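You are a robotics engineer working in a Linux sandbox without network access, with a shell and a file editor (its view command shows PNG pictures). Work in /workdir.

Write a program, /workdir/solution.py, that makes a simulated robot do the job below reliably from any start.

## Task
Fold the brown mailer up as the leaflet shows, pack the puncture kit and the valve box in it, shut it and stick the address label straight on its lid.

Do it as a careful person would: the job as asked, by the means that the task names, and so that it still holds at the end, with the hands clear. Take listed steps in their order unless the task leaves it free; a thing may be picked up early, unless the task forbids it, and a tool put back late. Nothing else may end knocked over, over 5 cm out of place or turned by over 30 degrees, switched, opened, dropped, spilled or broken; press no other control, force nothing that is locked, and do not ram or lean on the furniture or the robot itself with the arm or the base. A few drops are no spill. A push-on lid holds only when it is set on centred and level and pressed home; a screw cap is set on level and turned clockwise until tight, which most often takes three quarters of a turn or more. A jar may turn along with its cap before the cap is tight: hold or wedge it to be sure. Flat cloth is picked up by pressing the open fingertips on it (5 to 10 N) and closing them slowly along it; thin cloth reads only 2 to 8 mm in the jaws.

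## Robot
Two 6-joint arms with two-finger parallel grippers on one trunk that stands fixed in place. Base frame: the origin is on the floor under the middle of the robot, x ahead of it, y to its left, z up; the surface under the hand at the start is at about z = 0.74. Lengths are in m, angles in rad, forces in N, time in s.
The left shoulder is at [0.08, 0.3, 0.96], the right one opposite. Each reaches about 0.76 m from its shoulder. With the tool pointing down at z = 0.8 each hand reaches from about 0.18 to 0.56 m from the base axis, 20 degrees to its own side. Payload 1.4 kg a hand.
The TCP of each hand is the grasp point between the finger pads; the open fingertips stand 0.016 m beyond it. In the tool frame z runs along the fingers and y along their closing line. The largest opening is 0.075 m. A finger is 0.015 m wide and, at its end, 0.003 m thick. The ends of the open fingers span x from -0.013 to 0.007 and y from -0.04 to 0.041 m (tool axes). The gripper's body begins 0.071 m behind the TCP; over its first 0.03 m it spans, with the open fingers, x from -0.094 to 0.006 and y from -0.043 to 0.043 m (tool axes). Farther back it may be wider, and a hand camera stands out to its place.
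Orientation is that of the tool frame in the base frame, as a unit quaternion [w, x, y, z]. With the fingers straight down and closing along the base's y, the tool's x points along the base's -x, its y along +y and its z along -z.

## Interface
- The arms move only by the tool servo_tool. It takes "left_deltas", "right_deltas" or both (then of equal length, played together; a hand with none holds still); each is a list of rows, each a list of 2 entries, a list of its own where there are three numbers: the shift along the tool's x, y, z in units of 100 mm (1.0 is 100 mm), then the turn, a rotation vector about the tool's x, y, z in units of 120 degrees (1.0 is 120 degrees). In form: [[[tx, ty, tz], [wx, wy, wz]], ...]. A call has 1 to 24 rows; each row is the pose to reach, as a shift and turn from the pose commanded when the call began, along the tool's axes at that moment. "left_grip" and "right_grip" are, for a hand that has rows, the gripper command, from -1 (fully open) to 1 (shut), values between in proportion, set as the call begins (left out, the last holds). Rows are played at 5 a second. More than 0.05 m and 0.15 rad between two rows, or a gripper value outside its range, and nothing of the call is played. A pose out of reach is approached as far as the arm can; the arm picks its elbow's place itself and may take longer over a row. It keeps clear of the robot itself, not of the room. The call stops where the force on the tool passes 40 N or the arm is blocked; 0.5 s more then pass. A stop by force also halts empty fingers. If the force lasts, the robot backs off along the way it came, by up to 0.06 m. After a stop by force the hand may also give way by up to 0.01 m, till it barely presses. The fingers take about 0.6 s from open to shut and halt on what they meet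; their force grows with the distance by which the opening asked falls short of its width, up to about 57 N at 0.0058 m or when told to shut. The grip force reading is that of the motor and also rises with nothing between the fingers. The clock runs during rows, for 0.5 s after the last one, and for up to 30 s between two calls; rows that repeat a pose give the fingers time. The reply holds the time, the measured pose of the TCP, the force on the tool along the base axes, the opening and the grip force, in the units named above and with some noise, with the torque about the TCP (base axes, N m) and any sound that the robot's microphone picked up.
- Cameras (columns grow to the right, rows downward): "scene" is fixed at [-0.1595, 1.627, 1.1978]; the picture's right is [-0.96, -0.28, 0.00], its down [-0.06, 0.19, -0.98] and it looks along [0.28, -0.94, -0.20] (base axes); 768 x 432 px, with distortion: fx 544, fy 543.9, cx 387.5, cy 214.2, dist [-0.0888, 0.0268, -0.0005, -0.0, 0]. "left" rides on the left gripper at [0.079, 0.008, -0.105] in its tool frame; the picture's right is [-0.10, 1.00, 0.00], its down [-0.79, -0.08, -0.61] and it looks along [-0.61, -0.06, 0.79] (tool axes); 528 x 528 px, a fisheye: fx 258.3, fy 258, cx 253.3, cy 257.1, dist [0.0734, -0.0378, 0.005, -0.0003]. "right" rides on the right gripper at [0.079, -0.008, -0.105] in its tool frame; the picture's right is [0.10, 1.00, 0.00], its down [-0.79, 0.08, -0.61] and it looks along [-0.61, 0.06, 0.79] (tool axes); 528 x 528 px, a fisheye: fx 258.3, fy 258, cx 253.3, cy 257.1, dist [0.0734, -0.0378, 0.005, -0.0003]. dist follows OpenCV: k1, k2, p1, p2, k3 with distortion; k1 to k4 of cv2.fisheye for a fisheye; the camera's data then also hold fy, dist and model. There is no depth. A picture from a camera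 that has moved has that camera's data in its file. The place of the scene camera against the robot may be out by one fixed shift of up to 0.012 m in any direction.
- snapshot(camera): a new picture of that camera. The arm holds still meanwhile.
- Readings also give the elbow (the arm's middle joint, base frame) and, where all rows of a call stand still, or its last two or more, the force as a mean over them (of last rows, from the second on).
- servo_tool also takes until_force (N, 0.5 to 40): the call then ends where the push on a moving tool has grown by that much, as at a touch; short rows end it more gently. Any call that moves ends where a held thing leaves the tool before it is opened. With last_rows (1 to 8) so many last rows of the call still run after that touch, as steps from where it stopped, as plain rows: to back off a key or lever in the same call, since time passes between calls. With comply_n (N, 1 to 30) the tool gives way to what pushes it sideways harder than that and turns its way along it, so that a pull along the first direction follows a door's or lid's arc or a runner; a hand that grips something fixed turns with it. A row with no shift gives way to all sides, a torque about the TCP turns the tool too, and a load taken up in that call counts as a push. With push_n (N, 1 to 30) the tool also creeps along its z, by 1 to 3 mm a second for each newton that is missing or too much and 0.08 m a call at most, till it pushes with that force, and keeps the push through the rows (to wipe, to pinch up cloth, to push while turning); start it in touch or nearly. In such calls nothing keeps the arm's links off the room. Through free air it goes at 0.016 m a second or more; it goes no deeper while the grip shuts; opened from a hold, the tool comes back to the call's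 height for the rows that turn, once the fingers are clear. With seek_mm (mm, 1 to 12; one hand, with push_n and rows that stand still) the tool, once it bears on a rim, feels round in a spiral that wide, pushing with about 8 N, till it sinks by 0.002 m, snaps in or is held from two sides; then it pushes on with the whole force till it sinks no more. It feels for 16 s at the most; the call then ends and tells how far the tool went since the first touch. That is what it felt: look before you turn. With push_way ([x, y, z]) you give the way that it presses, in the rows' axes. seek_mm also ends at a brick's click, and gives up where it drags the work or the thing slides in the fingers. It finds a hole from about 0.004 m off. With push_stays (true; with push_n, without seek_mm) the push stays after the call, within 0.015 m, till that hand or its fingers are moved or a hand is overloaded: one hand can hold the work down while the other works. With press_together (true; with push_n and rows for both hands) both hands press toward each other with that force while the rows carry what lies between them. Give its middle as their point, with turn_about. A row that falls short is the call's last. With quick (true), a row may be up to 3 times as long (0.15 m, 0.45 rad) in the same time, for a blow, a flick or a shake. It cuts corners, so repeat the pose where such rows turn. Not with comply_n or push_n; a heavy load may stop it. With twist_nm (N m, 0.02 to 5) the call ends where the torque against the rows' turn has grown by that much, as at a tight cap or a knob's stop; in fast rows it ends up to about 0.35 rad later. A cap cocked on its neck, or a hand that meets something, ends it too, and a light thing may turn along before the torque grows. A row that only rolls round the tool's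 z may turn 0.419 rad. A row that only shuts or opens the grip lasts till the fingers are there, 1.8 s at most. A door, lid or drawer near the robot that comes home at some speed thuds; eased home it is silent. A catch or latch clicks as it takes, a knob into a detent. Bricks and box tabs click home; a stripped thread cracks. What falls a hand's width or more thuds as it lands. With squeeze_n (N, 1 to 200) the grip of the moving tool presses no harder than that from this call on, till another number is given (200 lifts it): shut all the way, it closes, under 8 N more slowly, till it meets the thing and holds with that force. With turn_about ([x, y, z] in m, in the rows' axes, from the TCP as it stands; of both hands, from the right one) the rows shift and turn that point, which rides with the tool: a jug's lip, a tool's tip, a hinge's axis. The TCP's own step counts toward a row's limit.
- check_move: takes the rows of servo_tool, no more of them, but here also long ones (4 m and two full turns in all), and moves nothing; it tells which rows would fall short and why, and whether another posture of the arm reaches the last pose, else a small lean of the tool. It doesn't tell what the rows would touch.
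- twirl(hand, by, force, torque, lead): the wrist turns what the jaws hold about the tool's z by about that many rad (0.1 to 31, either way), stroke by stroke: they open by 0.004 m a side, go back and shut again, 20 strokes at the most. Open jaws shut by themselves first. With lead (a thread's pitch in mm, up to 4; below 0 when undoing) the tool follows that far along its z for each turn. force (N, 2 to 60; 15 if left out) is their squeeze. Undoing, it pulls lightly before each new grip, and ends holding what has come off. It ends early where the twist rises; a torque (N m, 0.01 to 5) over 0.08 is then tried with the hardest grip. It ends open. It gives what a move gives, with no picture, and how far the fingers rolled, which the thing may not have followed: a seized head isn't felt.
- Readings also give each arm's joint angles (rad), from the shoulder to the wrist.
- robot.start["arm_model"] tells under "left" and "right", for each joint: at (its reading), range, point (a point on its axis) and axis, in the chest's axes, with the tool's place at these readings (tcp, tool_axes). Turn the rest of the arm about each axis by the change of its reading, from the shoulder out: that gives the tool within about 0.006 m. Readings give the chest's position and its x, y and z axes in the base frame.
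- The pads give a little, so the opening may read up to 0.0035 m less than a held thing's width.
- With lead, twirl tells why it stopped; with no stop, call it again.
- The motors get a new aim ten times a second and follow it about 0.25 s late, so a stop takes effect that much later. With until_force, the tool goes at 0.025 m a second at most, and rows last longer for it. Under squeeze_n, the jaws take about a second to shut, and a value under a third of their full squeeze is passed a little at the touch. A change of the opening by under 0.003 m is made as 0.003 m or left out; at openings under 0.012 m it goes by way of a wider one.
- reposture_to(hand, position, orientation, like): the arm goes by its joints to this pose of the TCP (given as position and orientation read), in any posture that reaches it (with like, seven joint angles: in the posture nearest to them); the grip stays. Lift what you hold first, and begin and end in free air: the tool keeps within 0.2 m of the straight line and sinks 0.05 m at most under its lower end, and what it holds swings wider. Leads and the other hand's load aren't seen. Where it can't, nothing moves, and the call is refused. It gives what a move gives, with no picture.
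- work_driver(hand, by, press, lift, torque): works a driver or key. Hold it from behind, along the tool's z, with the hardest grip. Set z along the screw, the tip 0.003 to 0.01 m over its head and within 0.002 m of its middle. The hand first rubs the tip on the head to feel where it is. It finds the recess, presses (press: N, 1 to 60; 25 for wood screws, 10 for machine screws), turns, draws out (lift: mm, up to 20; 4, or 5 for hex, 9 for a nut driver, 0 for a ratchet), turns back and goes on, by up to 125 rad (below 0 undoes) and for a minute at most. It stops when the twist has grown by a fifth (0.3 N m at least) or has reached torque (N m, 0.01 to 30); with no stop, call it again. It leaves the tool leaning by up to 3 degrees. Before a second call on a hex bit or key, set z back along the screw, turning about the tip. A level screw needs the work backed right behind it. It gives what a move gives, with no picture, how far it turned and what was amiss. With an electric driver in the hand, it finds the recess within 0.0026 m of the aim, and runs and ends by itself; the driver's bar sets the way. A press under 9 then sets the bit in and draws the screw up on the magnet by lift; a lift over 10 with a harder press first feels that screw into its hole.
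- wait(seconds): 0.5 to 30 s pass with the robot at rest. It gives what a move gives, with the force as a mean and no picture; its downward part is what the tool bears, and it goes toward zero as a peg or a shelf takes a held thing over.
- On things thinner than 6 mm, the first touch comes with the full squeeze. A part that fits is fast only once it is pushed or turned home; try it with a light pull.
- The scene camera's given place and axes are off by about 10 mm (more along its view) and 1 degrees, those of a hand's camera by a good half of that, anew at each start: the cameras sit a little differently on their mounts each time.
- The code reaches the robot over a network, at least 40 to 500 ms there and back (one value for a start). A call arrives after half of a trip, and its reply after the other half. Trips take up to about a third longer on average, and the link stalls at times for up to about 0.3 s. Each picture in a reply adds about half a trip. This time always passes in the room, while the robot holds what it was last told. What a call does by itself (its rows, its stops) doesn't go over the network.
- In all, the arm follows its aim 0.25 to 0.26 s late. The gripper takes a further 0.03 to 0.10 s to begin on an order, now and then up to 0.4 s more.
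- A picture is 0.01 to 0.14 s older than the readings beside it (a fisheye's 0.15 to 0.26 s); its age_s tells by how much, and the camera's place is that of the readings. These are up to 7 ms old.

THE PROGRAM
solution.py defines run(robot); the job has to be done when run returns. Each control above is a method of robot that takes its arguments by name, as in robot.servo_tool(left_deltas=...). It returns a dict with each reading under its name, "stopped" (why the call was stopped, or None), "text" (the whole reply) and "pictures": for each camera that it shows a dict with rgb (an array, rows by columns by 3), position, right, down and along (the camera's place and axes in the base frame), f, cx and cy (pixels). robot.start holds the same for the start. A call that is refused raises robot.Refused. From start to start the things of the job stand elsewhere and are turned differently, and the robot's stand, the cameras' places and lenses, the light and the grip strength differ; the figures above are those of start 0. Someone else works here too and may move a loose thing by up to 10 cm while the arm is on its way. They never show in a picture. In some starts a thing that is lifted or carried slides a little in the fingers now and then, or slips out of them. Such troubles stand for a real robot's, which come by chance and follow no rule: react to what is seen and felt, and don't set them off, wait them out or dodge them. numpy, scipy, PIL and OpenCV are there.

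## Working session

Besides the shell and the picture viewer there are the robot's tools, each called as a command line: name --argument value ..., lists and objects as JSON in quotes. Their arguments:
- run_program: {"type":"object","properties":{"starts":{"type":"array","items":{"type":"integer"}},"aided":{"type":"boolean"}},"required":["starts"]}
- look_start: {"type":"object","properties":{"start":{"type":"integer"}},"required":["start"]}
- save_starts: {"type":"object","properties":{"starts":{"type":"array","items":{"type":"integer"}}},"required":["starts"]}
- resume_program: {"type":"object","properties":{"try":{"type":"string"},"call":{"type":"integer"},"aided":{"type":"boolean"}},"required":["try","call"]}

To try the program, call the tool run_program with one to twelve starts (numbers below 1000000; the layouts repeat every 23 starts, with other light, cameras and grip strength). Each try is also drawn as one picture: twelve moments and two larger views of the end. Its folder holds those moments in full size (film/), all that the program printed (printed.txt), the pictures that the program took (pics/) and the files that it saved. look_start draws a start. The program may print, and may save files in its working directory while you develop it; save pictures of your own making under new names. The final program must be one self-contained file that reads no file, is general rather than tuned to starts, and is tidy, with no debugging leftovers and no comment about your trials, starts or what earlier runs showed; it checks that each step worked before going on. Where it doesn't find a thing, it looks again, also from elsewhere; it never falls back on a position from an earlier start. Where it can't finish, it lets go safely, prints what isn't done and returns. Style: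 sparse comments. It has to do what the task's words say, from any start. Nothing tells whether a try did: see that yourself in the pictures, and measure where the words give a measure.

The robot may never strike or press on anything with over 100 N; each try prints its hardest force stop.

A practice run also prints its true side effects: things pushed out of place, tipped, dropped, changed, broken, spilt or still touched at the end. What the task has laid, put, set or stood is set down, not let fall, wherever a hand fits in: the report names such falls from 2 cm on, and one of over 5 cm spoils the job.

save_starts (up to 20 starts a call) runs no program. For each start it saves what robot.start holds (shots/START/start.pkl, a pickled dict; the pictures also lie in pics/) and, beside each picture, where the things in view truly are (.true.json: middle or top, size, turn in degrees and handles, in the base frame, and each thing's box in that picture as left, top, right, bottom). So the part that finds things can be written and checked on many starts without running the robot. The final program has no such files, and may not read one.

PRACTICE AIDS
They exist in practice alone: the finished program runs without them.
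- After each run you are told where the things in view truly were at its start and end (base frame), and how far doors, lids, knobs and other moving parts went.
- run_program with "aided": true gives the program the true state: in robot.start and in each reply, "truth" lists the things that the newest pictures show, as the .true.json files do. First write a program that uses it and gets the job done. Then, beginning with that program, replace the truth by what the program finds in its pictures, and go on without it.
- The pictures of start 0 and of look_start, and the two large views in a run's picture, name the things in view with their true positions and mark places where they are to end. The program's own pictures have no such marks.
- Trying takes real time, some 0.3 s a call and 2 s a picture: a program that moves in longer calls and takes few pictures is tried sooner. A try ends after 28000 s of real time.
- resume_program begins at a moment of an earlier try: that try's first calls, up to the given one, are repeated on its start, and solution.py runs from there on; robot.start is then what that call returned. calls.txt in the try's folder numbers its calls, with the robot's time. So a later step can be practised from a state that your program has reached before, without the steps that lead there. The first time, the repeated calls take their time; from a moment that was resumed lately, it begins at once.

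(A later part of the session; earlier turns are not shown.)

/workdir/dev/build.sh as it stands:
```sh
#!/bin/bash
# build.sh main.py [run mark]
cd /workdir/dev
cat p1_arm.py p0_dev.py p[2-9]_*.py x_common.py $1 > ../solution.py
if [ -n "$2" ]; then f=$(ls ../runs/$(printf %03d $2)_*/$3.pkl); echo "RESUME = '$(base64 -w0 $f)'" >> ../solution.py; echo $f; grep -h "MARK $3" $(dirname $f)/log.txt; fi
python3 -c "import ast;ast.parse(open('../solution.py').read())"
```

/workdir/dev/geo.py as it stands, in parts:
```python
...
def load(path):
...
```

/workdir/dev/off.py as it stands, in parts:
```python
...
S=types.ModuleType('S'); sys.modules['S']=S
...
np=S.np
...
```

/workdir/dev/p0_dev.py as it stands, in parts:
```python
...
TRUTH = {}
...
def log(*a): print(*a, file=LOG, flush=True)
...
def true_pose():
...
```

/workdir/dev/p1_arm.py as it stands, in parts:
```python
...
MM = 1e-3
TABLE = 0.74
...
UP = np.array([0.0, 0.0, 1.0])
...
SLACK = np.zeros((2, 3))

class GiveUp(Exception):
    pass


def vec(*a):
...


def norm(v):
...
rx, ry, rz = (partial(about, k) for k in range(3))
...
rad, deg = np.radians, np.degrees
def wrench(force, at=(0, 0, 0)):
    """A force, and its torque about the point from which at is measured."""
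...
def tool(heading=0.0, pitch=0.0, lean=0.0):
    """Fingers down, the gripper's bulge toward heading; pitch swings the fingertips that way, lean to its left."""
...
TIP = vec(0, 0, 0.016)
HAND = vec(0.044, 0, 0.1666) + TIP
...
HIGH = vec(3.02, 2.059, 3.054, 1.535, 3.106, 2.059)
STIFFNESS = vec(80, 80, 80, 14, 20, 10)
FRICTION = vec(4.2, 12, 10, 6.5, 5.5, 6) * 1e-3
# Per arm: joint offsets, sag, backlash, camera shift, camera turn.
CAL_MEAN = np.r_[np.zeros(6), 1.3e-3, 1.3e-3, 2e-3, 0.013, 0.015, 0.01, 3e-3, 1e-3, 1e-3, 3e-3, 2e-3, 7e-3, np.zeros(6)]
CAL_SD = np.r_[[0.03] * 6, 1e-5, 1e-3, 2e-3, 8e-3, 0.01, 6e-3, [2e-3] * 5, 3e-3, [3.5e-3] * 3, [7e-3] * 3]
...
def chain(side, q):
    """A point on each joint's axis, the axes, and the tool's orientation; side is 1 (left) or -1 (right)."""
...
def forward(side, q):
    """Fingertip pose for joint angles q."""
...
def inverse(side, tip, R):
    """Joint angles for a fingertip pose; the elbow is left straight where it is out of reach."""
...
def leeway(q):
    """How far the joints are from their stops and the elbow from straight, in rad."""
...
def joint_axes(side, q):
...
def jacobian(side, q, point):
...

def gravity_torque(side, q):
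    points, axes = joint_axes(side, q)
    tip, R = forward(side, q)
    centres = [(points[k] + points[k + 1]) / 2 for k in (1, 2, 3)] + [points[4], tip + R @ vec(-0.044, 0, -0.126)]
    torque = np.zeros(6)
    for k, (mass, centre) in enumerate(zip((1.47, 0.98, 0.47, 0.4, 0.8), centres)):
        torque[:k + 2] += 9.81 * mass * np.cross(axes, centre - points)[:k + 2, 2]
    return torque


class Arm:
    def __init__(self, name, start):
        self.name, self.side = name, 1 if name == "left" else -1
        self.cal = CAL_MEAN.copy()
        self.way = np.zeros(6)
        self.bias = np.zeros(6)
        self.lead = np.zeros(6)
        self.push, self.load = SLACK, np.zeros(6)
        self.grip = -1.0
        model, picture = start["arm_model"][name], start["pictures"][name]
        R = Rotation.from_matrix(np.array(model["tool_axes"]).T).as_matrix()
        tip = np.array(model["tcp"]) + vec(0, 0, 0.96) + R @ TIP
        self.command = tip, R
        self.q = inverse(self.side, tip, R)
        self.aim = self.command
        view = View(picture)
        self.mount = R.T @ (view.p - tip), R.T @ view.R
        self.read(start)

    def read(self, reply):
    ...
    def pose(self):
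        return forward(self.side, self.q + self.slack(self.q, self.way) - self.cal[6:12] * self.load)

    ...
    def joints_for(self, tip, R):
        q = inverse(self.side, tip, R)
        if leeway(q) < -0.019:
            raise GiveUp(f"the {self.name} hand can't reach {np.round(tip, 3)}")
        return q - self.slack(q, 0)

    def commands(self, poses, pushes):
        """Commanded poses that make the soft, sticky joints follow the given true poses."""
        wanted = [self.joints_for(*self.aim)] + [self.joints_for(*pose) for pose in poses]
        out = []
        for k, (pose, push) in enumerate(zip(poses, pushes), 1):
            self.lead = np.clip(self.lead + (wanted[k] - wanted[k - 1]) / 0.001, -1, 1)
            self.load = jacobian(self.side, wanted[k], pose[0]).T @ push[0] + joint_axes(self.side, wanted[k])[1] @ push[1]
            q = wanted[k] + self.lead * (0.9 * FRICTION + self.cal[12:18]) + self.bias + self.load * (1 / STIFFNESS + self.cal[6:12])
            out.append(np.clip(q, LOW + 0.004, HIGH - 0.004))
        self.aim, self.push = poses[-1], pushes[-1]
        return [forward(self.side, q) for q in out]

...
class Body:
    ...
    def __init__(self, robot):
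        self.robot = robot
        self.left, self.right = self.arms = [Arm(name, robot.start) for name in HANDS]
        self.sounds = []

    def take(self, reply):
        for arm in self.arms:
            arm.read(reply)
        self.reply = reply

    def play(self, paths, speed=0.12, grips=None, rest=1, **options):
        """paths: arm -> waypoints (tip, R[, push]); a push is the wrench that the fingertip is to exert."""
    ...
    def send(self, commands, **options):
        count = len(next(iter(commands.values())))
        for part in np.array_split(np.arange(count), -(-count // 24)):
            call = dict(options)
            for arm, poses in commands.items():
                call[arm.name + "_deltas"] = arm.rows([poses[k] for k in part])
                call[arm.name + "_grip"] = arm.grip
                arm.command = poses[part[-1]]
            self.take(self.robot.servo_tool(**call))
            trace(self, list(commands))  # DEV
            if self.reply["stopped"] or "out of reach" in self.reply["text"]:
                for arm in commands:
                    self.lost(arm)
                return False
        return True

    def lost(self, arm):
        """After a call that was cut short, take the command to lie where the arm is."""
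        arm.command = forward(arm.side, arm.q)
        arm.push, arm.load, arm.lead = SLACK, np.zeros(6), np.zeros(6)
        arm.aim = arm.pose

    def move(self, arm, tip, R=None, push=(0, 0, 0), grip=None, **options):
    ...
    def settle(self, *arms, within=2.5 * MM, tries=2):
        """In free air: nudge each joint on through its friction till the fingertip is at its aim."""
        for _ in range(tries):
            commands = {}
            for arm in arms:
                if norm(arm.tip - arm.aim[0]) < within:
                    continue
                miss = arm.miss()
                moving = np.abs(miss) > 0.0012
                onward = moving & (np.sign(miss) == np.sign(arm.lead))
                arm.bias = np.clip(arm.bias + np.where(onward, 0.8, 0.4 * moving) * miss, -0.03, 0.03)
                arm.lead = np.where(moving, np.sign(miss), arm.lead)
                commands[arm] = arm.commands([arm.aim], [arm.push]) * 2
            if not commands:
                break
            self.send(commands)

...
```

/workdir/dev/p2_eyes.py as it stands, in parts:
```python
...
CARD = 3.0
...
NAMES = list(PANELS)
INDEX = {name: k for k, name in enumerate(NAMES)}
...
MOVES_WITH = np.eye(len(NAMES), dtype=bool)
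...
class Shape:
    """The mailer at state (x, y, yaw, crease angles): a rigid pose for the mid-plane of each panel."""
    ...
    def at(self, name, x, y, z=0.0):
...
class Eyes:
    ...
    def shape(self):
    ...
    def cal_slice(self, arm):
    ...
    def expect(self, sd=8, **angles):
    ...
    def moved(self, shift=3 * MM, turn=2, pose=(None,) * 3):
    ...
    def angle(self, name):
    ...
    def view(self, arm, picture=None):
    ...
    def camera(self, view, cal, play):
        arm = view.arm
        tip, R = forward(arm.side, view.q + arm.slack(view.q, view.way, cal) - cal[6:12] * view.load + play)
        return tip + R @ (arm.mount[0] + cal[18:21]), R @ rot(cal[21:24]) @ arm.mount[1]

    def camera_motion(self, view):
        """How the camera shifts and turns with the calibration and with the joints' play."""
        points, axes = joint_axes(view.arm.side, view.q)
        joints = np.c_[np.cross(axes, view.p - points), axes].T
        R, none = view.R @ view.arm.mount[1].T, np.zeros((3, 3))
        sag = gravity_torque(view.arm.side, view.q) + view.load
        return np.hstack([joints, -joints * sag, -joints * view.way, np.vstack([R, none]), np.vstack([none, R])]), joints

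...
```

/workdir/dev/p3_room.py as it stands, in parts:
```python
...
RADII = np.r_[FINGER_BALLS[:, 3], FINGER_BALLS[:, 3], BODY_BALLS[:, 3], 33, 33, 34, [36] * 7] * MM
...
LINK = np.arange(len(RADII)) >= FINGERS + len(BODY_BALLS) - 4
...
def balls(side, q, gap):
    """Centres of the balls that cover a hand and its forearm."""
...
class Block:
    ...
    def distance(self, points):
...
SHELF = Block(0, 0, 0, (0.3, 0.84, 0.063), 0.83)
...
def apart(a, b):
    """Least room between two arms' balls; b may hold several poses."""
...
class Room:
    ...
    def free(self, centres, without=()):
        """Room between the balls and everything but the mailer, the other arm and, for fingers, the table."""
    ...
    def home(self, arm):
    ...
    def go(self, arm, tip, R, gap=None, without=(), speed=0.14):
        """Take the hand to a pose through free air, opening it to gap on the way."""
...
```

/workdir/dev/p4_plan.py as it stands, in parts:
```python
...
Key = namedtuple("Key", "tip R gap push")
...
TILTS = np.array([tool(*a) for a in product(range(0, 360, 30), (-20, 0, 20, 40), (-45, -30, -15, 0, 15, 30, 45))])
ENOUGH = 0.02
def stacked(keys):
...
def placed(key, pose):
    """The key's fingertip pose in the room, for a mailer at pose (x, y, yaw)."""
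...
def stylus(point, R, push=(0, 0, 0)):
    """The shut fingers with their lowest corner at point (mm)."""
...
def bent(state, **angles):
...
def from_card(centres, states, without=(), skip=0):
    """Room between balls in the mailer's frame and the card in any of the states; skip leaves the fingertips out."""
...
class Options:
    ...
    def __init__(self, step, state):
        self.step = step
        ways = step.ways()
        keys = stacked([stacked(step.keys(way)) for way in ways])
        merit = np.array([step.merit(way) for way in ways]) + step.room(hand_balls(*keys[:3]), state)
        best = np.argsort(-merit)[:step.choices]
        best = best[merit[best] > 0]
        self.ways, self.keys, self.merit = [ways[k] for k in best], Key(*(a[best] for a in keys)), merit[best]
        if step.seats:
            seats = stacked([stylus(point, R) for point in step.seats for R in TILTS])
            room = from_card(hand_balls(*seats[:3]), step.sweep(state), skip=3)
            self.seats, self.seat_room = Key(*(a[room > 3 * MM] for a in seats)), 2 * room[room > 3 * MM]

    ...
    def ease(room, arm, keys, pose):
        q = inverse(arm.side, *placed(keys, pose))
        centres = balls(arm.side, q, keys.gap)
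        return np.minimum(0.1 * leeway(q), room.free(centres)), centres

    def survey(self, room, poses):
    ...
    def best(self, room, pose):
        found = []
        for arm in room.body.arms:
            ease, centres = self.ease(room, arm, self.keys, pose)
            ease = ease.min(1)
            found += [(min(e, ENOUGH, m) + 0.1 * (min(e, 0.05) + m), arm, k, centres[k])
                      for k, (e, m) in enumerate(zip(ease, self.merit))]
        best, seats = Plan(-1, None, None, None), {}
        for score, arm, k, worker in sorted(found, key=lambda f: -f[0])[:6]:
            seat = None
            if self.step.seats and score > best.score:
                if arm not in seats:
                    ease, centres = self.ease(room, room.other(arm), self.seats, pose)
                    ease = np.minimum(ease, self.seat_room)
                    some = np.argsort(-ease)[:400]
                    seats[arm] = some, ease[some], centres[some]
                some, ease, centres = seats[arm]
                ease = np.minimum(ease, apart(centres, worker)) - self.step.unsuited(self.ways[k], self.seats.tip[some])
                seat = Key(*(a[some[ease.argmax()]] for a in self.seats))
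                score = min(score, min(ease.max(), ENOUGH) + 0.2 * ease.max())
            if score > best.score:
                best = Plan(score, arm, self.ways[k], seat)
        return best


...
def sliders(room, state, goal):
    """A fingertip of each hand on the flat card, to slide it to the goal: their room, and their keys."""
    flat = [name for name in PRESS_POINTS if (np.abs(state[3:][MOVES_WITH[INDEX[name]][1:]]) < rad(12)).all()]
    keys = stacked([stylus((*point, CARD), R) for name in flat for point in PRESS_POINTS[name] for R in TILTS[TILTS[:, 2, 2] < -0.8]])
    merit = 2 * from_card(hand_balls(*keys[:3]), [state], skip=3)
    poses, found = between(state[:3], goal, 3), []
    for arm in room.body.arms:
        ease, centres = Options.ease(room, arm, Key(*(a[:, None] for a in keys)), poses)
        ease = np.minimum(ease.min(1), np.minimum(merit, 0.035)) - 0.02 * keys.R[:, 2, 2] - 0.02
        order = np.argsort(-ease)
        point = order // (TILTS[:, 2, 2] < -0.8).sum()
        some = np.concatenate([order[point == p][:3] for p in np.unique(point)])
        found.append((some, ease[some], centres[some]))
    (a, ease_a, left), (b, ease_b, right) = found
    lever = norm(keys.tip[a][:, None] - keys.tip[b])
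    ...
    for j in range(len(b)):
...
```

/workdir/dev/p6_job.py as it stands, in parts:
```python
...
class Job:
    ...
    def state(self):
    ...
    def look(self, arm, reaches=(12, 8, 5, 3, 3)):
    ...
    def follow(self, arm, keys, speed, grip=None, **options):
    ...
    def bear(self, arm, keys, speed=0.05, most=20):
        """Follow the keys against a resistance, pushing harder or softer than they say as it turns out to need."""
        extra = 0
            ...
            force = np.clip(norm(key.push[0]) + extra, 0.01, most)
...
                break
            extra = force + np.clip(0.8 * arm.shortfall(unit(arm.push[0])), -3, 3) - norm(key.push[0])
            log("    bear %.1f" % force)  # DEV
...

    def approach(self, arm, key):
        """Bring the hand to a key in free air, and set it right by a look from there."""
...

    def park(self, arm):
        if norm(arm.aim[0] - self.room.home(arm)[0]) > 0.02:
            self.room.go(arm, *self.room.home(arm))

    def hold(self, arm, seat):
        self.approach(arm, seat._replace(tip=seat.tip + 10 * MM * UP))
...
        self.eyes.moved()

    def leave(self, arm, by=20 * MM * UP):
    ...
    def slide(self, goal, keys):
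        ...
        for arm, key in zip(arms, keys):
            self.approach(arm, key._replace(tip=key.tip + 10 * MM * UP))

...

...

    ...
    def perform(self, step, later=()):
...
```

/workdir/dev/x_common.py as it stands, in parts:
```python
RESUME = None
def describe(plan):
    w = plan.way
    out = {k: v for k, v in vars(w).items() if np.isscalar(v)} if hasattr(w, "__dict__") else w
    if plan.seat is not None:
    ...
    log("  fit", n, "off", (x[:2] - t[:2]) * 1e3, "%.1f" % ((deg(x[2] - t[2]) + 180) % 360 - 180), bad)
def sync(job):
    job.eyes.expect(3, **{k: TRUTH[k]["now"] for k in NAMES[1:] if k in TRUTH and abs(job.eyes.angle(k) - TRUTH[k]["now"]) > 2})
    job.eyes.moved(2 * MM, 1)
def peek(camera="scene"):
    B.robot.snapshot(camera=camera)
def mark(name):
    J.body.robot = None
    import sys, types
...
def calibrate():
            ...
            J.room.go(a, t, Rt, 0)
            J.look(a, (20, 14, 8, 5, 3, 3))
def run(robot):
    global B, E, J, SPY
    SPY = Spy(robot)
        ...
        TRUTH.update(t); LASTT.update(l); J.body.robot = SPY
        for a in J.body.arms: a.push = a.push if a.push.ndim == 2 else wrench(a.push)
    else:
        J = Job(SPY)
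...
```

```bash
cd /workdir/dev && cat >> off.py <<'E'
def ckpt(run,name):
    import io
    class U(pickle.Unpickler):
        def find_class(s,m,n): return getattr(S,n) if hasattr(S,n) and not m.startswith('numpy') else super().find_class(m,n)
    c,J,T,l=U(open(glob.glob(f'/workdir/runs/{run:03d}_*/{name}.pkl')[0],'rb')).load()
    S.J,S.B,S.E=J,J.body,J.eyes; S.TRUTH.update(T)
    return J
E
python3 - <<'E'
exec(open('/workdir/dev/off.py').read())
np.set_printoptions(precision=1,suppress=True,linewidth=200)
for m in ('prised','front','tuck'):
    J=ckpt(30,m)
    for a in J.body.arms:
        sd=np.sqrt(np.diag(J.eyes.P))[J.eyes.cal_slice(a)]
        print(m,a.name,'off',a.cal[:6]*1e3,'c',a.cal[6:12]*1e3,'sd',sd[6:12]*1e3,'bl',a.cal[12:18]*1e3,'cam',a.cal[18:]*1e3,'bias',a.bias*1e3)
E
python3 show.py 30 0 - 4 440
```

```text
prised left off [-17.9  14.1 -15.3  57.1  17.5  94.1] c [ 1.3  0.1  1.6 12.2 13.6 10. ] sd [0.  0.6 1.9 5.3 9.9 6. ] bl [3.4 1.6 2.3 0.7 2.  2.9] cam [-1.6  4.2  3.4  6.3  5.1 -7.4] bias [0. 0. 0. 0. 0. 0.]
prised right off [  7.7 -24.6  17.6  -6.9 -18.8 -83.2] c [ 1.3  0.7  1.2 11.8 14.2 10. ] sd [0.  0.5 1.6 5.2 9.9 6. ] bl [3.6 0.  2.  2.7 1.6 4.1] cam [  6.    3.3  -3.9 -10.1  -8.9  -6.1] bias [ 1.9  3.8 -2.3 -2.6 -1.   1. ]
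front left off [-17.2  16.6 -12.5  57.3  17.9  94.2] c [ 1.3 -0.1  0.8 12.7 13.5 10. ] sd [0.  0.5 1.7 5.1 9.9 6. ] bl [3.6 1.  1.5 0.4 1.9 3.2] cam [-1.4  4.4  3.4  6.8  5.3 -7.6] bias [ 3.4 -1.9  7.7 -9.4 -2.9  3.6]
front right off [  7.2 -24.9  17.7  -7.3 -18.8 -83.6] c [ 1.3  0.7  1.3 11.3 14.2 10. ] sd [0.  0.5 1.4 5.  9.6 6. ] bl [3.6 0.  2.  2.7 1.6 4. ] cam [  6.    3.3  -4.  -10.2  -8.8  -6.2] bias [  6. -30.  -7.  30.  25. -11.]
tuck left off [-13.9  23.  -14.2  57.3  15.5  92.4] c [ 1.3 -0.5  0.7 13.  13.3 10. ] sd [0.  0.5 1.7 5.1 9.9 6. ] bl [4.6 1.4 1.6 0.6 1.7 2.5] cam [-1.4  4.2  3.2  5.7  3.9 -7.3] bias [ -4.6 -20.8  10.5  -9.   -5.    3. ]
tuck right off [  5.7 -32.1  23.1  -7.2 -18.6 -81.1] c [ 1.3  0.9  1.5 11.8 14.8 10. ] sd [0.  0.5 1.4 5.  9.6 6. ] bl [ 3.4 -0.3  1.9  2.7  1.7  4. ] cam [ 6.2  3.1 -3.3 -9.9 -9.7 -6. ] bias [  6. -30.  -7.  30.  25. -11.]
/workdir/runs/030_start13 6
```

View /workdir/tmp/a.png

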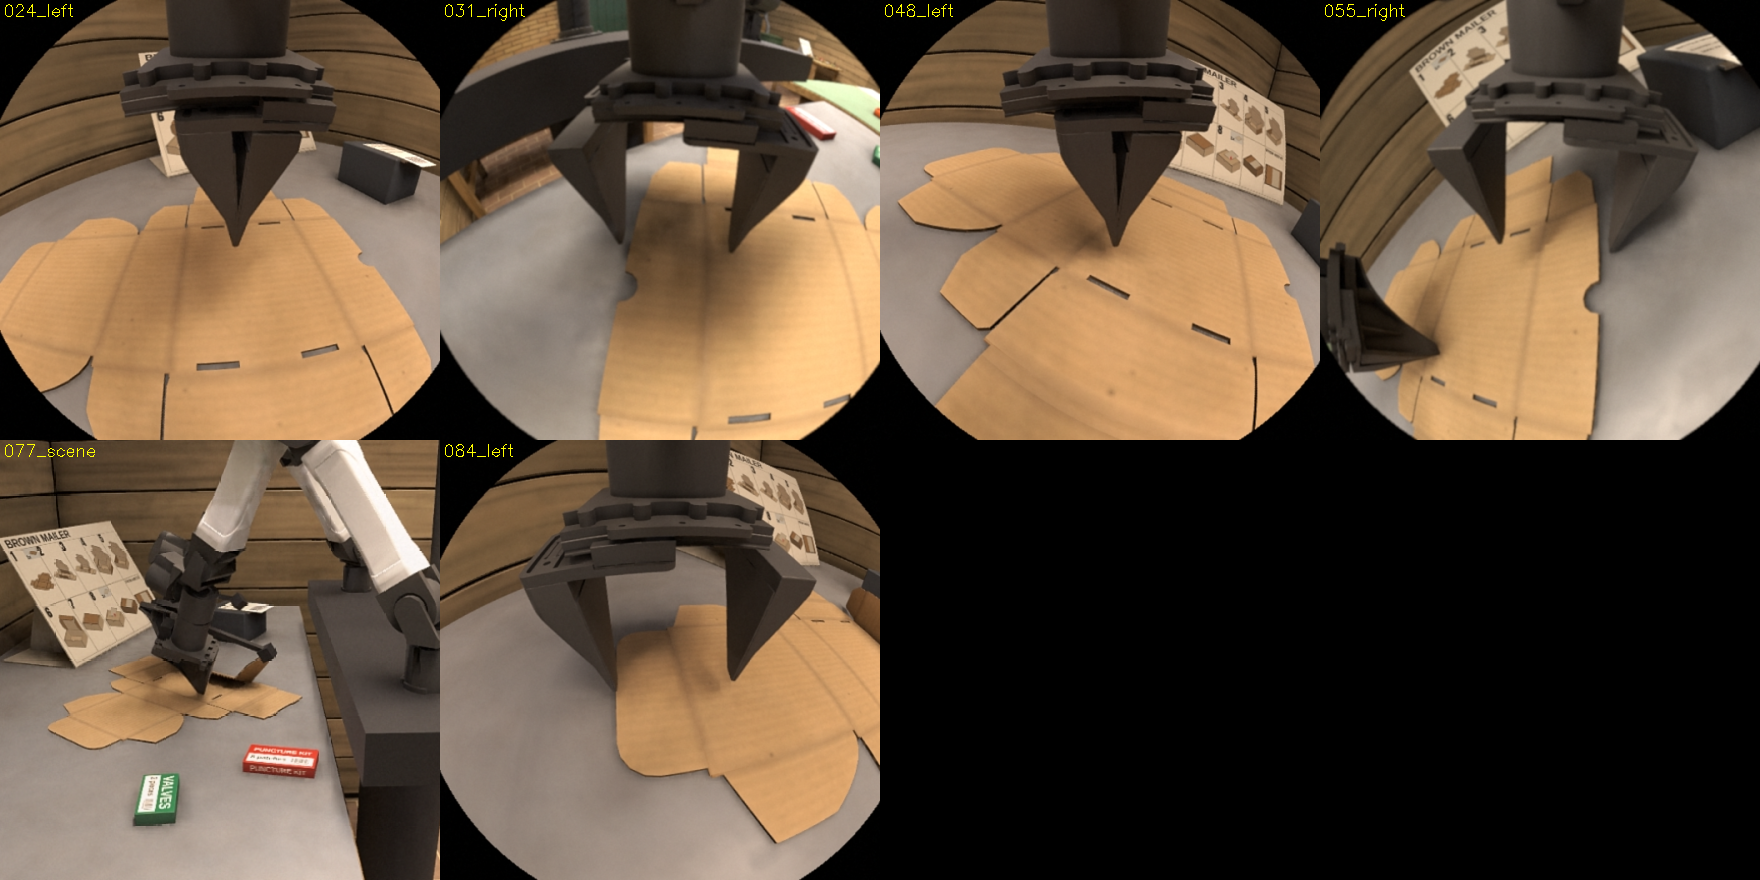

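```bash
cd /workdir/runs/030_start13 && ls ov* && python3 -c "
import cv2,glob,numpy as np
fs=sorted(glob.glob('ov_*.jpg'))
cv2.imwrite('/workdir/tmp/a.png',np.hstack([cv2.imread(f)[380:860,260:760] for f in fs[:4]]))"
```

```text
ov_023_r.jpg
ov_035_l.jpg
ov_041_r.jpg
ov_064_l.jpg
```

View /workdir/tmp/a.png

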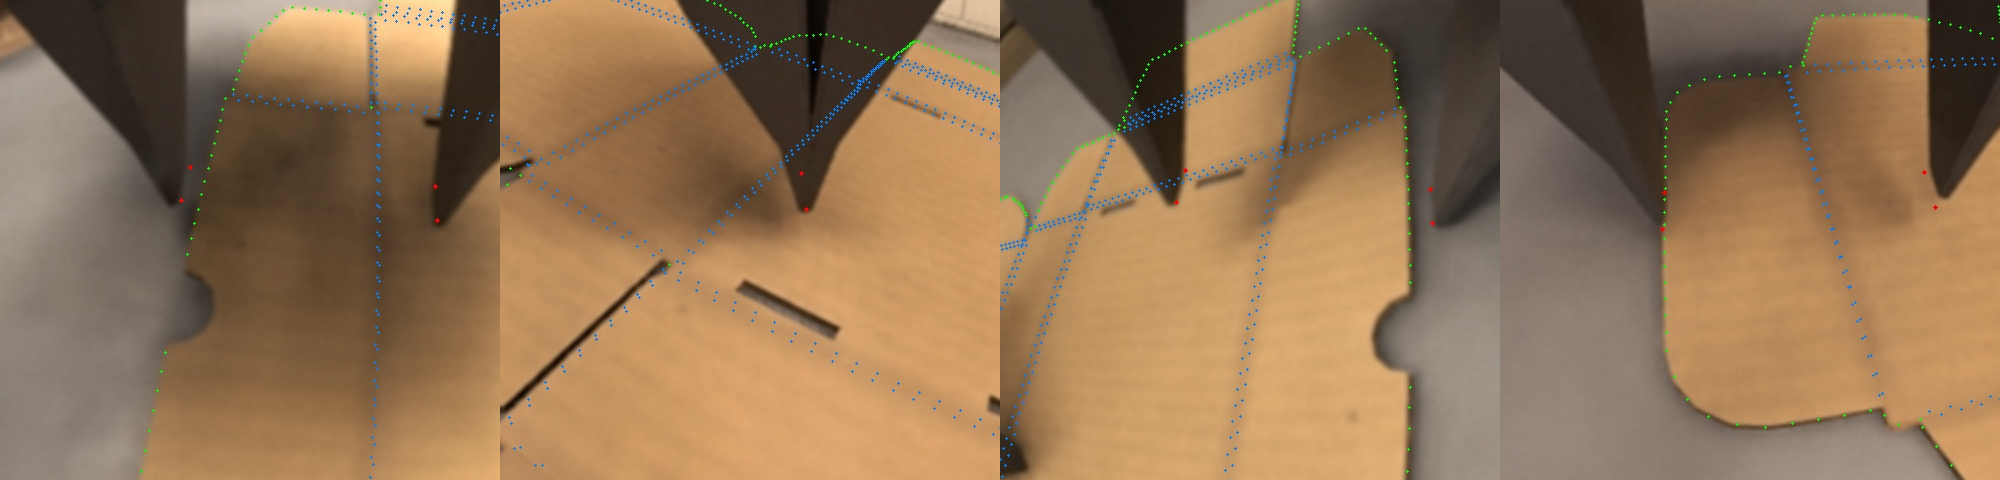

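```bash
cd /workdir/dev && python3 - <<'E'
s=open('p1_arm.py').read()
s=s.replace("""class GiveUp(Exception):
    pass
""","""class Snag(Exception):
    \"\"\"A move didn't go as planned.\"\"\"


class GiveUp(Exception):
    \"\"\"The job can't be finished.\"\"\"
""")
s=s.replace("STIFFNESS = vec(80, 80, 80, 14, 20, 10)\n","STIFFNESS = vec(80, 80, 80, 14, 20, 10)\n# The give beyond the motors, which the readings don't show.\nFLEX = vec(1.3, 1.3, 2, 13, 15, 10) * 1e-3\n")
s=s.replace("CAL_MEAN = np.r_[np.zeros(6), 1.3e-3, 1.3e-3, 2e-3, 0.013, 0.015, 0.01, 3e-3,","CAL_MEAN = np.r_[np.zeros(6), FLEX, 3e-3,")
s=s.replace("- self.cal[6:12] * self.load)","- FLEX * self.load)").replace("self.load * (1 / STIFFNESS + self.cal[6:12])","self.load * (1 / STIFFNESS + FLEX)")
s=s.replace("self.load = jacobian(self.side, wanted[k], pose[0]).T @ push[0] + joint_axes(self.side, wanted[k])[1] @ push[1]","self.load = joint_loads(self.side, wanted[k], push)")
s=s.replace("""def gravity_torque(""","""def joint_loads(side, q, push):
    points, axes, R = chain(side, q)
    lever = (points[..., 5, :] + R @ HAND)[..., None, :] - points
    return (axes * (np.cross(lever, push[..., :1, :]) + push[..., 1:, :])).sum(-1)


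def gravity_torque(""")
s=s.replace("""            raise GiveUp(f"the {self.name} hand can't reach {np.round(tip, 3)}")""","""            raise Snag(f"the {self.name} hand can't reach {np.round(tip, 3)}")""")
s=s.replace("""                for arm in commands:
                    self.lost(arm)
                return False
        return True
""","""                for arm in commands:
                    self.lost(arm)
                raise Snag(self.reply["stopped"] or "out of reach")
""")
s=s.replace("""        arm.aim = arm.pose
""","""        arm.aim, arm.adrift = arm.pose, True

    def resync(self, arm):
        \"\"\"In free air: make the robot's commanded pose the one that is reckoned with here.\"\"\"
        tip, R = arm.command = forward(arm.side, arm.q)
        self.take(self.robot.reposture_to(hand=arm.name, position=list(tip - R @ TIP), like=self.reply[arm.name + "_joint angles"],
                                          orientation=list(np.roll(Rotation.from_matrix(R).as_quat(), 1))))
        arm.aim, arm.bias, arm.adrift = arm.pose, np.zeros(6), False
""")
s=s.replace("        self.grip = -1.0\n","        self.grip, self.adrift = -1.0, False\n")
s=s.replace("-0.03, 0.03)","-0.012, 0.012)")
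s=s.replace("        self.reply = reply\n","        self.reply = reply\n        self.clicks += \"click\" in reply[\"text\"]\n").replace("self.sounds = []","self.reply, self.clicks = robot.start, 0")
open('p1_arm.py','w').write(s)
s=open('p2_eyes.py').read()
s=s.replace("- cal[6:12] * view.load + play)","- FLEX * view.load + play)").replace("gravity_torque(view.arm.side, view.q) + view.load","gravity_torque(view.arm.side, view.q)")
open('p2_eyes.py','w').write(s)

s=open('p4_plan.py').read()
s=s.replace("""        q = inverse(arm.side, *placed(keys, pose))
        centres = balls(arm.side, q, keys.gap)
        return np.minimum(0.1 * leeway(q), room.free(centres)), centres
""","""        \"\"\"The room that an arm has at the keys, and the balls that it fills; those of its links as they are commanded.\"\"\"
        q = inverse(arm.side, *placed(keys, pose))
        told = q + joint_loads(arm.side, q, keys.push @ rz(-pose[..., 2])) * (1 / STIFFNESS + FLEX)
        centres, as_told = balls(arm.side, q, keys.gap), balls(arm.side, told, keys.gap)
        ease = np.minimum.reduce([0.1 * leeway(q), 0.1 * leeway(told) + 0.01, room.free(centres),
                                  (SHELF.distance(as_told) - 0.012 - RADII).min(-1)])
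        return ease, np.where(LINK[:, None], as_told, centres)
""")
s=s.replace("stylus(point, R) for point in step.seats for R in TILTS]","stylus(point, R, -step.press * UP) for point in step.seats for R in TILTS]")
s=s.replace("""                ease = np.minimum(ease, apart(centres, worker)) - self.step.unsuited(self.ways[k], self.seats.tip[some])
""","""                ease = np.min([ease] + [apart(centres, pose) for pose in worker], 0)
                ease -= self.step.unsuited(self.ways[k], self.seats.tip[some])
""")
s=s.replace("some = np.argsort(-ease)[:400]","some = np.argsort(-ease)[:250]")
s=s.replace("keys = stacked([stylus((*point, CARD), R) for name","keys = stacked([stylus((*point, CARD), R, -5 * UP) for name")
open('p4_plan.py','w').write(s)
E
cat > p5_steps.py <<'E'


# ---------------------------------------------------------------- the steps

def polar(angle):
    return vec(np.cos(rad(angle)), np.sin(rad(angle)))


def chain_end(hinge, lengths, bends):
    """Where a row of panels ends, on its outer face, and the last one's slope; seen along the creases."""
    slopes = np.cumsum(bends)
    return vec(hinge, CARD / 2) + polar(slopes) @ lengths + CARD / 2 * polar(slopes[-1] - 90), slopes[-1]


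class Side:
    """Poses for work at one side of the mailer: the jaws close along u, which runs outward; lengths in mm."""

    def __init__(self, out, flip, along, pitch):
        self.turn, self.flip, self.along, self.pitch = rz(rad(out)), flip, along, pitch

    def key(self, u, z, lean, gap=0, push=(0, 0), finger=1):
        """The end of the outer finger (or, with -1, the inner) at (u, z), the hand leaning outward."""
        R = self.turn @ tool(90 * self.flip, self.pitch, lean * self.flip)
        corner = R @ vec(6 * np.sign(self.pitch), -finger * self.flip * gap / 2, 0) * MM
        tip = self.turn @ vec(u, self.along, z) * MM - corner
        return Key(tip, R, gap * MM, wrench(self.turn @ vec(push[0], 0, push[1]), corner))

    def behind(self, end, lean, force, depth=11, gap=0):
        """The fingers behind a panel's end: its edge bears on their side until their end bears on it."""
        edge, slope = end
        slope = max(slope, 90 - lean + (0 if gap else 9))
        point = edge - depth * polar(slope) + (0 if gap else 2.5) * polar(slope - 90)
        return self.key(*point, lean, gap, force * polar(slope + 90))

    def astride(self, outer, inner, push=(0, 0)):
        """The two fingertips at the given places."""
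        span = vec(*inner) - outer
        return self.key(*inner, deg(np.arctan2(span[1], -span[0])), norm(span), push, -1)


def sides(out, alongs, pitches=(-20, -10, 0, 10, 20, 30)):
    return [Side(out, *way) for way in product((1, -1), alongs, pitches)]


def slack(key):
    return key._replace(push=SLACK)


class Step:
    """One piece of work: the ways to go about it, the poses that each needs, and where the other hand may hold the mailer."""
    choices = 60
    seats = ()
    press = 16
    touches = ()

    def merit(self, way):
        return -1e-4 * abs(way.pitch)

    def unsuited(self, way, seats):
        return 0

    def room(self, centres, state):
        return np.minimum(ENOUGH, 2 * from_card(centres, [state], self.touches, skip=6).min(-1) + 8 * MM)


class Prise(Step):
    """One fingertip stands on the card while the other, squeezing a flat panel's edge, swings it up till the crease sets."""

    def __init__(self, panel, out, hinge, length, alongs, angle):
        self.name, self.out, self.alongs = panel, out, alongs
        self.hinge, self.length, self.angle = hinge, length, angle
        self.touches = [name for name in NAMES if name == panel or MOVES_WITH[INDEX[name], INDEX[panel]]]

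    def ways(self):
        return sides(self.out, self.alongs, (-10, 0, 10, 20))

    def path(self, way):
        foot = self.hinge + self.length - 70, CARD
        key = partial(way.key, lean=2.4, gap=75, finger=-1)
        keys = [key(foot[0], 13), key(*foot), key(*foot)._replace(push=wrench(-10 * UP)), key(*foot, push=(0, -28))]
        keys[-1].push[1] *= 0.75
        return keys + [way.astride(vec(self.hinge, 0) + self.length * polar(a), foot, (-6, -28)) for a in np.linspace(0, self.angle, 7)]

    def keys(self, way):
        return self.path(way)[1::3]

    def do(self, job, arm, way):
        keys = self.path(way)
        job.approach(arm, keys[0])
        job.follow(arm, keys[1:4], 0.02)
        job.follow(arm, keys[3:4], 0.02, 1, squeeze_n=16, rest=6)
        job.follow(arm, keys[4:], 0.02, 1)
        job.follow(arm, [keys[-1]._replace(push=keys[-1].push / 3)], 0.02, -1, squeeze_n=200)
        job.leave(arm)


class FrontWall(Step):
    name = "front wall"
    seats = [(x, y, CARD) for x in (-50, -25, 0, 25, 50) for y in (10, 35)]
    press = 26
    touches = ("front", "front_ear_l", "front_ear_r")

    def ways(self):
        return sides(-90, (-35, 35))

    def sweep(self, state):
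        return [bent(state, front=a) for a in (90, 120, 150)]

    def under(self, way):
        return [way.key(126, 10, 30, 75), way.key(121, 1, 30, 75), way.key(113, 1, 30, 75, (-2, -1))]

    def over(self, way):
        return [way.behind(chain_end(61.5, [55], [a]), 30, force, gap=75)
                for a, force in ((20, 5), (32, 6), (45, 6), (60, 6), (80, 5), (100, 5), (120, 5), (135, 5), (146, 10))]

    def keys(self, way):
        return self.under(way)[1:2] + self.over(way)[2::2]

    def do(self, job, arm, way):
        job.approach(arm, self.under(way)[0])
        job.follow(arm, self.under(way)[1:], 0.02)
        job.bear(arm, self.over(way))
        job.dwell(6)
        job.follow(arm, [slack(key) for key in self.over(way)[:1:-2]] + [way.key(110, 50, 30, 75)], 0.08)


class BackWall(Step):
    """The back wall is swung up by the far end of the lid, then pressed over from behind."""
    name = "back wall"
    seats = [(s * x, y, CARD) for s in (1, -1) for x in (115, 130) for y in (-40, -15)]
    press = 20
    touches = ("back", "lid", "tuck", "wing_l", "wing_r", "back_ear_l", "back_ear_r")

    def ways(self):
        return sides(90, (-40, 0, 40))

    def unsuited(self, way, seats):
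        return 0.008 * (seats[:, 0] * way.along < 0)

    def sweep(self, state):
        return [bent(state, back=a, lid=10) for a in (60, 90, 105, 120, 135, 148)]

    def under(self, way):
        return [way.key(295, 10, 38), way.key(290, 1, 38), way.key(280, 1, 38, 0, (-1.5, -1))]

    def over(self, way):
        rise = [way.behind(chain_end(61.5, (55, 119.7, 47.6), (a, min(0.7 * a, 13), 10 + min(a / 4, 5))), 38, min(a / 8, 1.6), 14)
                for a in (4, 12, 22, 35, 50, 65)]
        return rise + [way.behind(chain_end(61.5, (55, r), (a, bend)), lean, force, 0) for a, bend, r, lean, force in (
            (80, 13, 105, 38, 1.8), (95, 9, 60, 34, 2.3), (115, 5, 20, 25, 3.5), (132, 3, -5, 20, 5.5), (146, 3, -10, 20, 11))]

    def keys(self, way):
        return self.under(way)[1:2] + self.over(way)[2::2]

    def do(self, job, arm, way):
        over = self.over(way)
        job.approach(arm, self.under(way)[0])
        job.follow(arm, self.under(way)[1:], 0.02)
        for key in over[:-3]: job.follow(arm, [key], 0.06)
        job.bear(arm, over[-3:])
        peek()
        job.dwell(6)
        job.follow(arm, [slack(over[-1]), way.key(40, 50, 25), way.key(75, 55, 40), way.key(105, 60, 50)], 0.06)


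class Ear(Step):
    """A fingertip pushes an ear well past square, so that it springs back to about there."""
    seats = [(x, y, CARD) for x in (-55, -25, 0, 25, 55) for y in (-30, 0, 30)]
    choices = 120
    PROFILE = vec(*[(x, y, z) for z, half, back in ((0, 2, -6), (-8, 3.5, -15), (-16, 4.5, -25)) for x in (6, back) for y in (-half, half)]) * MM

    def __init__(self, name, state):
        self.name = name
        self.touches = (name,)
        start = deg(state[2 + INDEX[name]])
        self.angles = np.linspace(start, 150, 8)
        self.states = [bent(state, **{name: a}) for a in self.angles]
        x, y = (113 if name[-1] == "r" else -113), (96 if name[0] == "b" else -96)
        shapes = [Shape(np.r_[0, 0, 0, s[3:]]) for s in self.states]
        self.contacts = [(shape.at(name, x, y, -CARD / 2) - TABLE * UP, shape.R[INDEX[name]][:, 2]) for shape in shapes]

    def ways(self):
        return list(TILTS)

    def merit(self, R):
        return -0.01 * (1 + R[2, 2])

    def sweep(self, state):
        return self.states

    def keys(self, R):
        arc = [Key(point - normal * (self.PROFILE @ R.T @ normal).max(), R, 0.0, wrench(1.5 * normal)) for point, normal in self.contacts]
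        return [Key(arc[0].tip - 10 * MM * self.contacts[0][1], R, 0.0, SLACK)] + arc

    def room(self, centres, state):
        body = np.min([from_card(centres[:, k + 1], [s], skip=6) for k, s in enumerate(self.states)], 0)
        return np.minimum.reduce([np.full(len(body), ENOUGH), 2 * body + 8 * MM, 2 * from_card(centres, [state], self.touches).min(-1)])

    def do(self, job, arm, R):
        keys = self.keys(R)
        job.approach(arm, keys[0])
        job.follow(arm, keys[1:], 0.06)
        job.dwell(3)
        job.follow(arm, [slack(key) for key in keys[:4:-1]], 0.08)
        job.leave(arm, 35 * MM * UP)


class Roll(Step):
    """The side is swung up by its end; the jaws then open astride it, turn the inner wall down and pinch it home."""

    def __init__(self, end):
        self.name, self.end, self.sign = "inner" + end, end, 1 if end == "_r" else -1
        self.seats = [(-self.sign * x, y, CARD) for x in (20, 40, 55) for y in (-30, 0, 30)]
        self.touches = [name + end for name in ("outer", "top", "inner", "front_ear", "back_ear")]

    def ways(self):
        return sides(90 - 90 * self.sign, (-10, 0, 10))

    def sweep(self, state):
        return [bent(state, **{"outer" + self.end: 92, "top" + self.end: a, "inner" + self.end: a}) for a in (25, 45, 60)]

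    def under(self, way):
        return [way.key(211, 10, 38), way.key(206, 1, 38), way.key(195, 1, 38, 0, (-1.5, -1))]

    def rise(self, way):
        return [way.behind(chain_end(83.2, (55.1, 6.8, 53.5), (a, bend, bend)), 42, force, 14)
                for a, bend, force in ((5, 8, 1), (15, 12, 2), (30, 13, 2), (50, 13, 2), (70, 13, 2), (90, 14, 3), (93, 25, 4))]

    def over(self, way):
        def inner(bend, r):
            return chain_end(83.2, (55.1, 6.8, r), (92, bend / 2, bend / 2))[0]

        opening = [way.key(*inner(50 + gap / 8, 41), 46, gap, 4 * polar(235), -1) for gap in (12, 24, 36, 47)]
        return opening + [way.astride((88, z), inner(bend, r), force * polar(180 + bend)) for z, bend, r, force in (
            (49, 65, 40, 4), (47, 85, 40, 4), (44, 105, 40, 4), (36, 125, 38, 3), (26, 143, 38, 2), (21, 158, 38, 0))] + [
            way.key(85, 19, 0, 10)]

    def keys(self, way):
        return self.under(way)[1:2] + self.rise(way)[2::2] + self.over(way)[4::2]

    def do(self, job, arm, way):
        job.approach(arm, self.under(way)[0])
        job.follow(arm, self.under(way)[1:], 0.02)
        for key in self.rise(way): job.follow(arm, [key], 0.05)
        peek()
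        for key in self.over(way): job.follow(arm, [key], 0.04)
        peek(); job.eyes.view(arm)
        job.follow(arm, self.over(way)[-1:], 0.04, 1, squeeze_n=25, rest=5)
        job.follow(arm, [way.key(92, 19, 0, 24)], 0.04, squeeze_n=200)
        job.leave(arm, 50 * MM * UP)
E
python3 - <<'E'
s=open('/workdir/dev/p6_job.py').read()
s=s.replace("""            if not self.follow(arm, [key._replace(push=key.push * force / norm(key.push[0]))], speed):
                break
""","""            self.follow(arm, [key._replace(push=key.push * force / norm(key.push[0]))], speed)
""")
s=s.replace("""        self.approach(arm, seat._replace(tip=seat.tip + 10 * MM * UP))
        self.follow(arm, [seat, seat._replace(push=wrench(-28 * UP))], 0.02)
""","""        self.approach(arm, slack(seat)._replace(tip=seat.tip + 10 * MM * UP))
        self.follow(arm, [slack(seat), seat], 0.02)
""")
s=s.replace("self.approach(arm, key._replace(tip=key.tip + 10 * MM * UP))","self.approach(arm, slack(key)._replace(tip=key.tip + 10 * MM * UP))")
s=s.replace("""    def approach(self""","""    def dwell(self, seconds):
        self.body.take(self.body.robot.wait(seconds=seconds))

    def approach(self""")
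s=s.replace("""            self.room.go(arm, *self.room.home(arm))
""","""            self.room.go(arm, *self.room.home(arm))
        if arm.adrift:
            self.body.resync(arm)
""")
open('/workdir/dev/p6_job.py','w').write(s)
s=open('/workdir/dev/x_common.py').read()
a=s.index("def sync(job)"); b=s.index("def peek(")
s=s[:a]+'''def sync(job):
    peek()
    job.eyes.expect(3, **{k: TRUTH[k]["now"] for k in NAMES[1:] if k in TRUTH and abs(job.eyes.angle(k) - TRUTH[k]["now"]) > 2})
    t = true_pose(); turn, shift = job.offset
    job.eyes.moved(2 * MM, 1, np.r_[(rz(turn) @ np.r_[t[:2], 0])[:2] + shift, t[2] + turn])
    log("  SYNC", {k: round(job.eyes.angle(k)) for k in NAMES[1:] if abs(job.eyes.angle(k)) > 2})
'''+s[b:]
s=s.replace("""            J.look(a, (20, 14, 8, 5, 3, 3))
""","""            J.look(a, (20, 14, 8, 5, 3, 3))
    t = true_pose(); turn = E.x[2] - t[2]; J.offset = turn, E.x[:2] - (rz(turn) @ np.r_[t[:2], 0])[:2]
""")
s=s.replace("""    out = {k: v for k, v in vars(w).items() if np.isscalar(v)} if hasattr(w, "__dict__") else w""","""    out = {k: v for k, v in vars(w).items() if np.isscalar(v)} if hasattr(w, "__dict__") else ("z", np.round(w[:, 2], 2).tolist(), "x", np.round(w[:, 0], 2).tolist())""")
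s=s.replace("        for a in J.body.arms: a.push = a.push if a.push.ndim == 2 else wrench(a.push)\n","")
open('/workdir/dev/x_common.py','w').write(s)
E
cat > e14.py <<'E'
def main():
    if not RESUME: calibrate(); mark("cal")
    todo = [("prised", lambda: Prise("front", -90, 61.5, 55, (-60, -35, 35, 60), 28)), ("front", FrontWall),
            ("tuck", lambda: Prise("tuck", 90, 236.2, 47.6, (-35, 0, 35), 32)), ("back", BackWall)]
    todo += [(n, lambda n=n: Ear(n, J.state)) for n in ("front_ear_r", "back_ear_r", "front_ear_l", "back_ear_l")]
    for e, out in (("_r", 0), ("_l", 180)):
        todo += [("side" + e, lambda e=e, out=out: Prise("top" + e, out, 141.7, 56.9, (0,), 42)), ("roll" + e, lambda e=e: Roll(e))]
    J.n = getattr(J, "n", 0)
    for name, make in todo[J.n:UPTO]:
        J.perform(make()); J.n += 1; mark(name)
UPTO = 4
E
./build.sh e14.py
```

```text
(no output)
```

run_program --starts '[13]' --aided true

```text
start 13: the program ran to its end; ended at 221 s after 98 calls; force stops 0; side effects: none; picture: runs/031_start13/film.png
truly, at the start (base frame, m): brown mailer middle [0.39, -0.017, 0.741], turned -42.0 degrees; puncture kit middle [0.247, 0.293, 0.748], turned 168.0 degrees; brown mailer inside top [0.393, -0.014, 0.743], turned -42.0 degrees; valve box middle [0.396, 0.38, 0.748], turned 95.0 degrees; address label middle [0.316, -0.325, 0.815], turned -114.0 degrees; brown mailer front wall middle [0.331, -0.083, 0.741], turned to 0.0 degrees (shut 90.0, open 0.0); brown mailer right front ear middle [0.412, -0.154, 0.741], turned to -0.0 degrees (shut 90.0, open 0.0); brown mailer left front ear middle [0.252, -0.012, 0.741], turned to -0.0 degrees (shut 90.0, open 0.0); brown mailer left back ear middle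 [0.368, 0.12, 0.741], turned to 0.0 degrees (shut 90.0, open 0.0); brown mailer left lid wing middle [0.44, 0.177, 0.741], turned to 0.0 degrees (shut 90.0, open 0.0); brown mailer left inner wall middle [0.261, 0.097, 0.741], turned to 0.0 degrees (shut 90.0, open 0.0); brown mailer right outer wall middle [0.473, -0.091, 0.741], turned to 0.0 degrees (shut 90.0, open 0.0); brown mailer left wall top middle [0.284, 0.077, 0.741], turned to 0.0 degrees (shut 90.0, open 0.0); brown mailer left outer wall middle [0.307, 0.057, 0.741], turned to 0.0 degrees (shut 90.0, open 0.0); brown mailer right wall top middle [0.496, -0.111, 0.741], turned to 0.0 degrees (shut 90.0, open 0.0); label feeder middle [0.34, -0.335, 0.777], turned -114.0 degrees
truly, at the end (base frame, m): brown mailer middle [0.393, -0.016, 0.742], turned -38.0 degrees; puncture kit middle [0.247, 0.293, 0.748], turned 168.0 degrees; brown mailer inside top [0.396, -0.013, 0.743], turned -38.0 degrees; valve box middle [0.396, 0.38, 0.748], turned 95.0 degrees; address label middle [0.316, -0.325, 0.815], turned -114.0 degrees; brown mailer right wall top middle [0.504, -0.104, 0.742], turned to 0.4 degrees (shut 90.0, open 0.0); brown mailer right inner wall middle [0.528, -0.123, 0.742], turned to -0.0 degrees (shut 90.0, open 0.0); brown mailer right outer wall middle [0.48, -0.085, 0.742], turned to -0.0 degrees (shut 90.0, open 0.0); brown mailer right front ear middle [0.437, -0.133, 0.768], turned to -0.7 degrees (shut 90.0, open 0.0); brown mailer right back ear middle [0.531, -0.014, 0.744], turned to 0.0 degrees (shut 90.0, open 0.0); brown mailer front wall middle [0.353, -0.067, 0.768], turned to 83.4 degrees (shut 90.0, open 0.0); brown mailer back wall middle [0.448, 0.054, 0.745], turned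 to 6.5 degrees (shut 90.0, open 0.0); brown mailer right lid wing middle [0.573, 0.064, 0.769], turned to 0.1 degrees (shut 90.0, open 0.0); brown mailer lid middle [0.5, 0.119, 0.768], turned to 13.6 degrees (shut 90.0, open 0.0); brown mailer left front ear middle [0.269, -0.001, 0.768], turned to -0.7 degrees (shut 90.0, open 0.0); brown mailer left outer wall middle [0.306, 0.053, 0.742], turned to 0.0 degrees (shut 90.0, open 0.0)
truly, parts that move: brown mailer front wall turns from 90 (shut) to 0 (open) degrees: 0 at the start, 0 to 141.3 on the way, 83.4 at the end; brown mailer right front ear turns from 90 (shut) to 0 (open) degrees: -0 at the start, -14 to -0 on the way, -0.7 at the end; brown mailer left front ear turns from 90 (shut) to 0 (open) degrees: -0 at the start, -14 to -0 on the way, -0.7 at the end; brown mailer left back ear turns from 90 (shut) to 0 (open) degrees: 0 at the start, 0 to 0 on the way, 0 at the end; brown mailer left lid wing turns from 90 (shut) to 0 (open) degrees: 0 at the start, 0 to 0.1 on the way, 0.1 at the end; brown mailer left inner wall turns from 90 (shut) to 0 (open) degrees: 0 at the start, 0 to 0 on the way, -0 at the end; brown mailer right outer wall turns from 90 (shut) to 0 (open) degrees: 0 at the start, 0 to 0.2 on the way, -0 at the end; brown mailer left wall top turns from 90 (shut) to 0 (open) degrees: 0 at the start, 0 to 0 on the way, -0 at the end
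mark cal 18
mark prised 31
mark front 57
mark tuck 67
mark back 98
```

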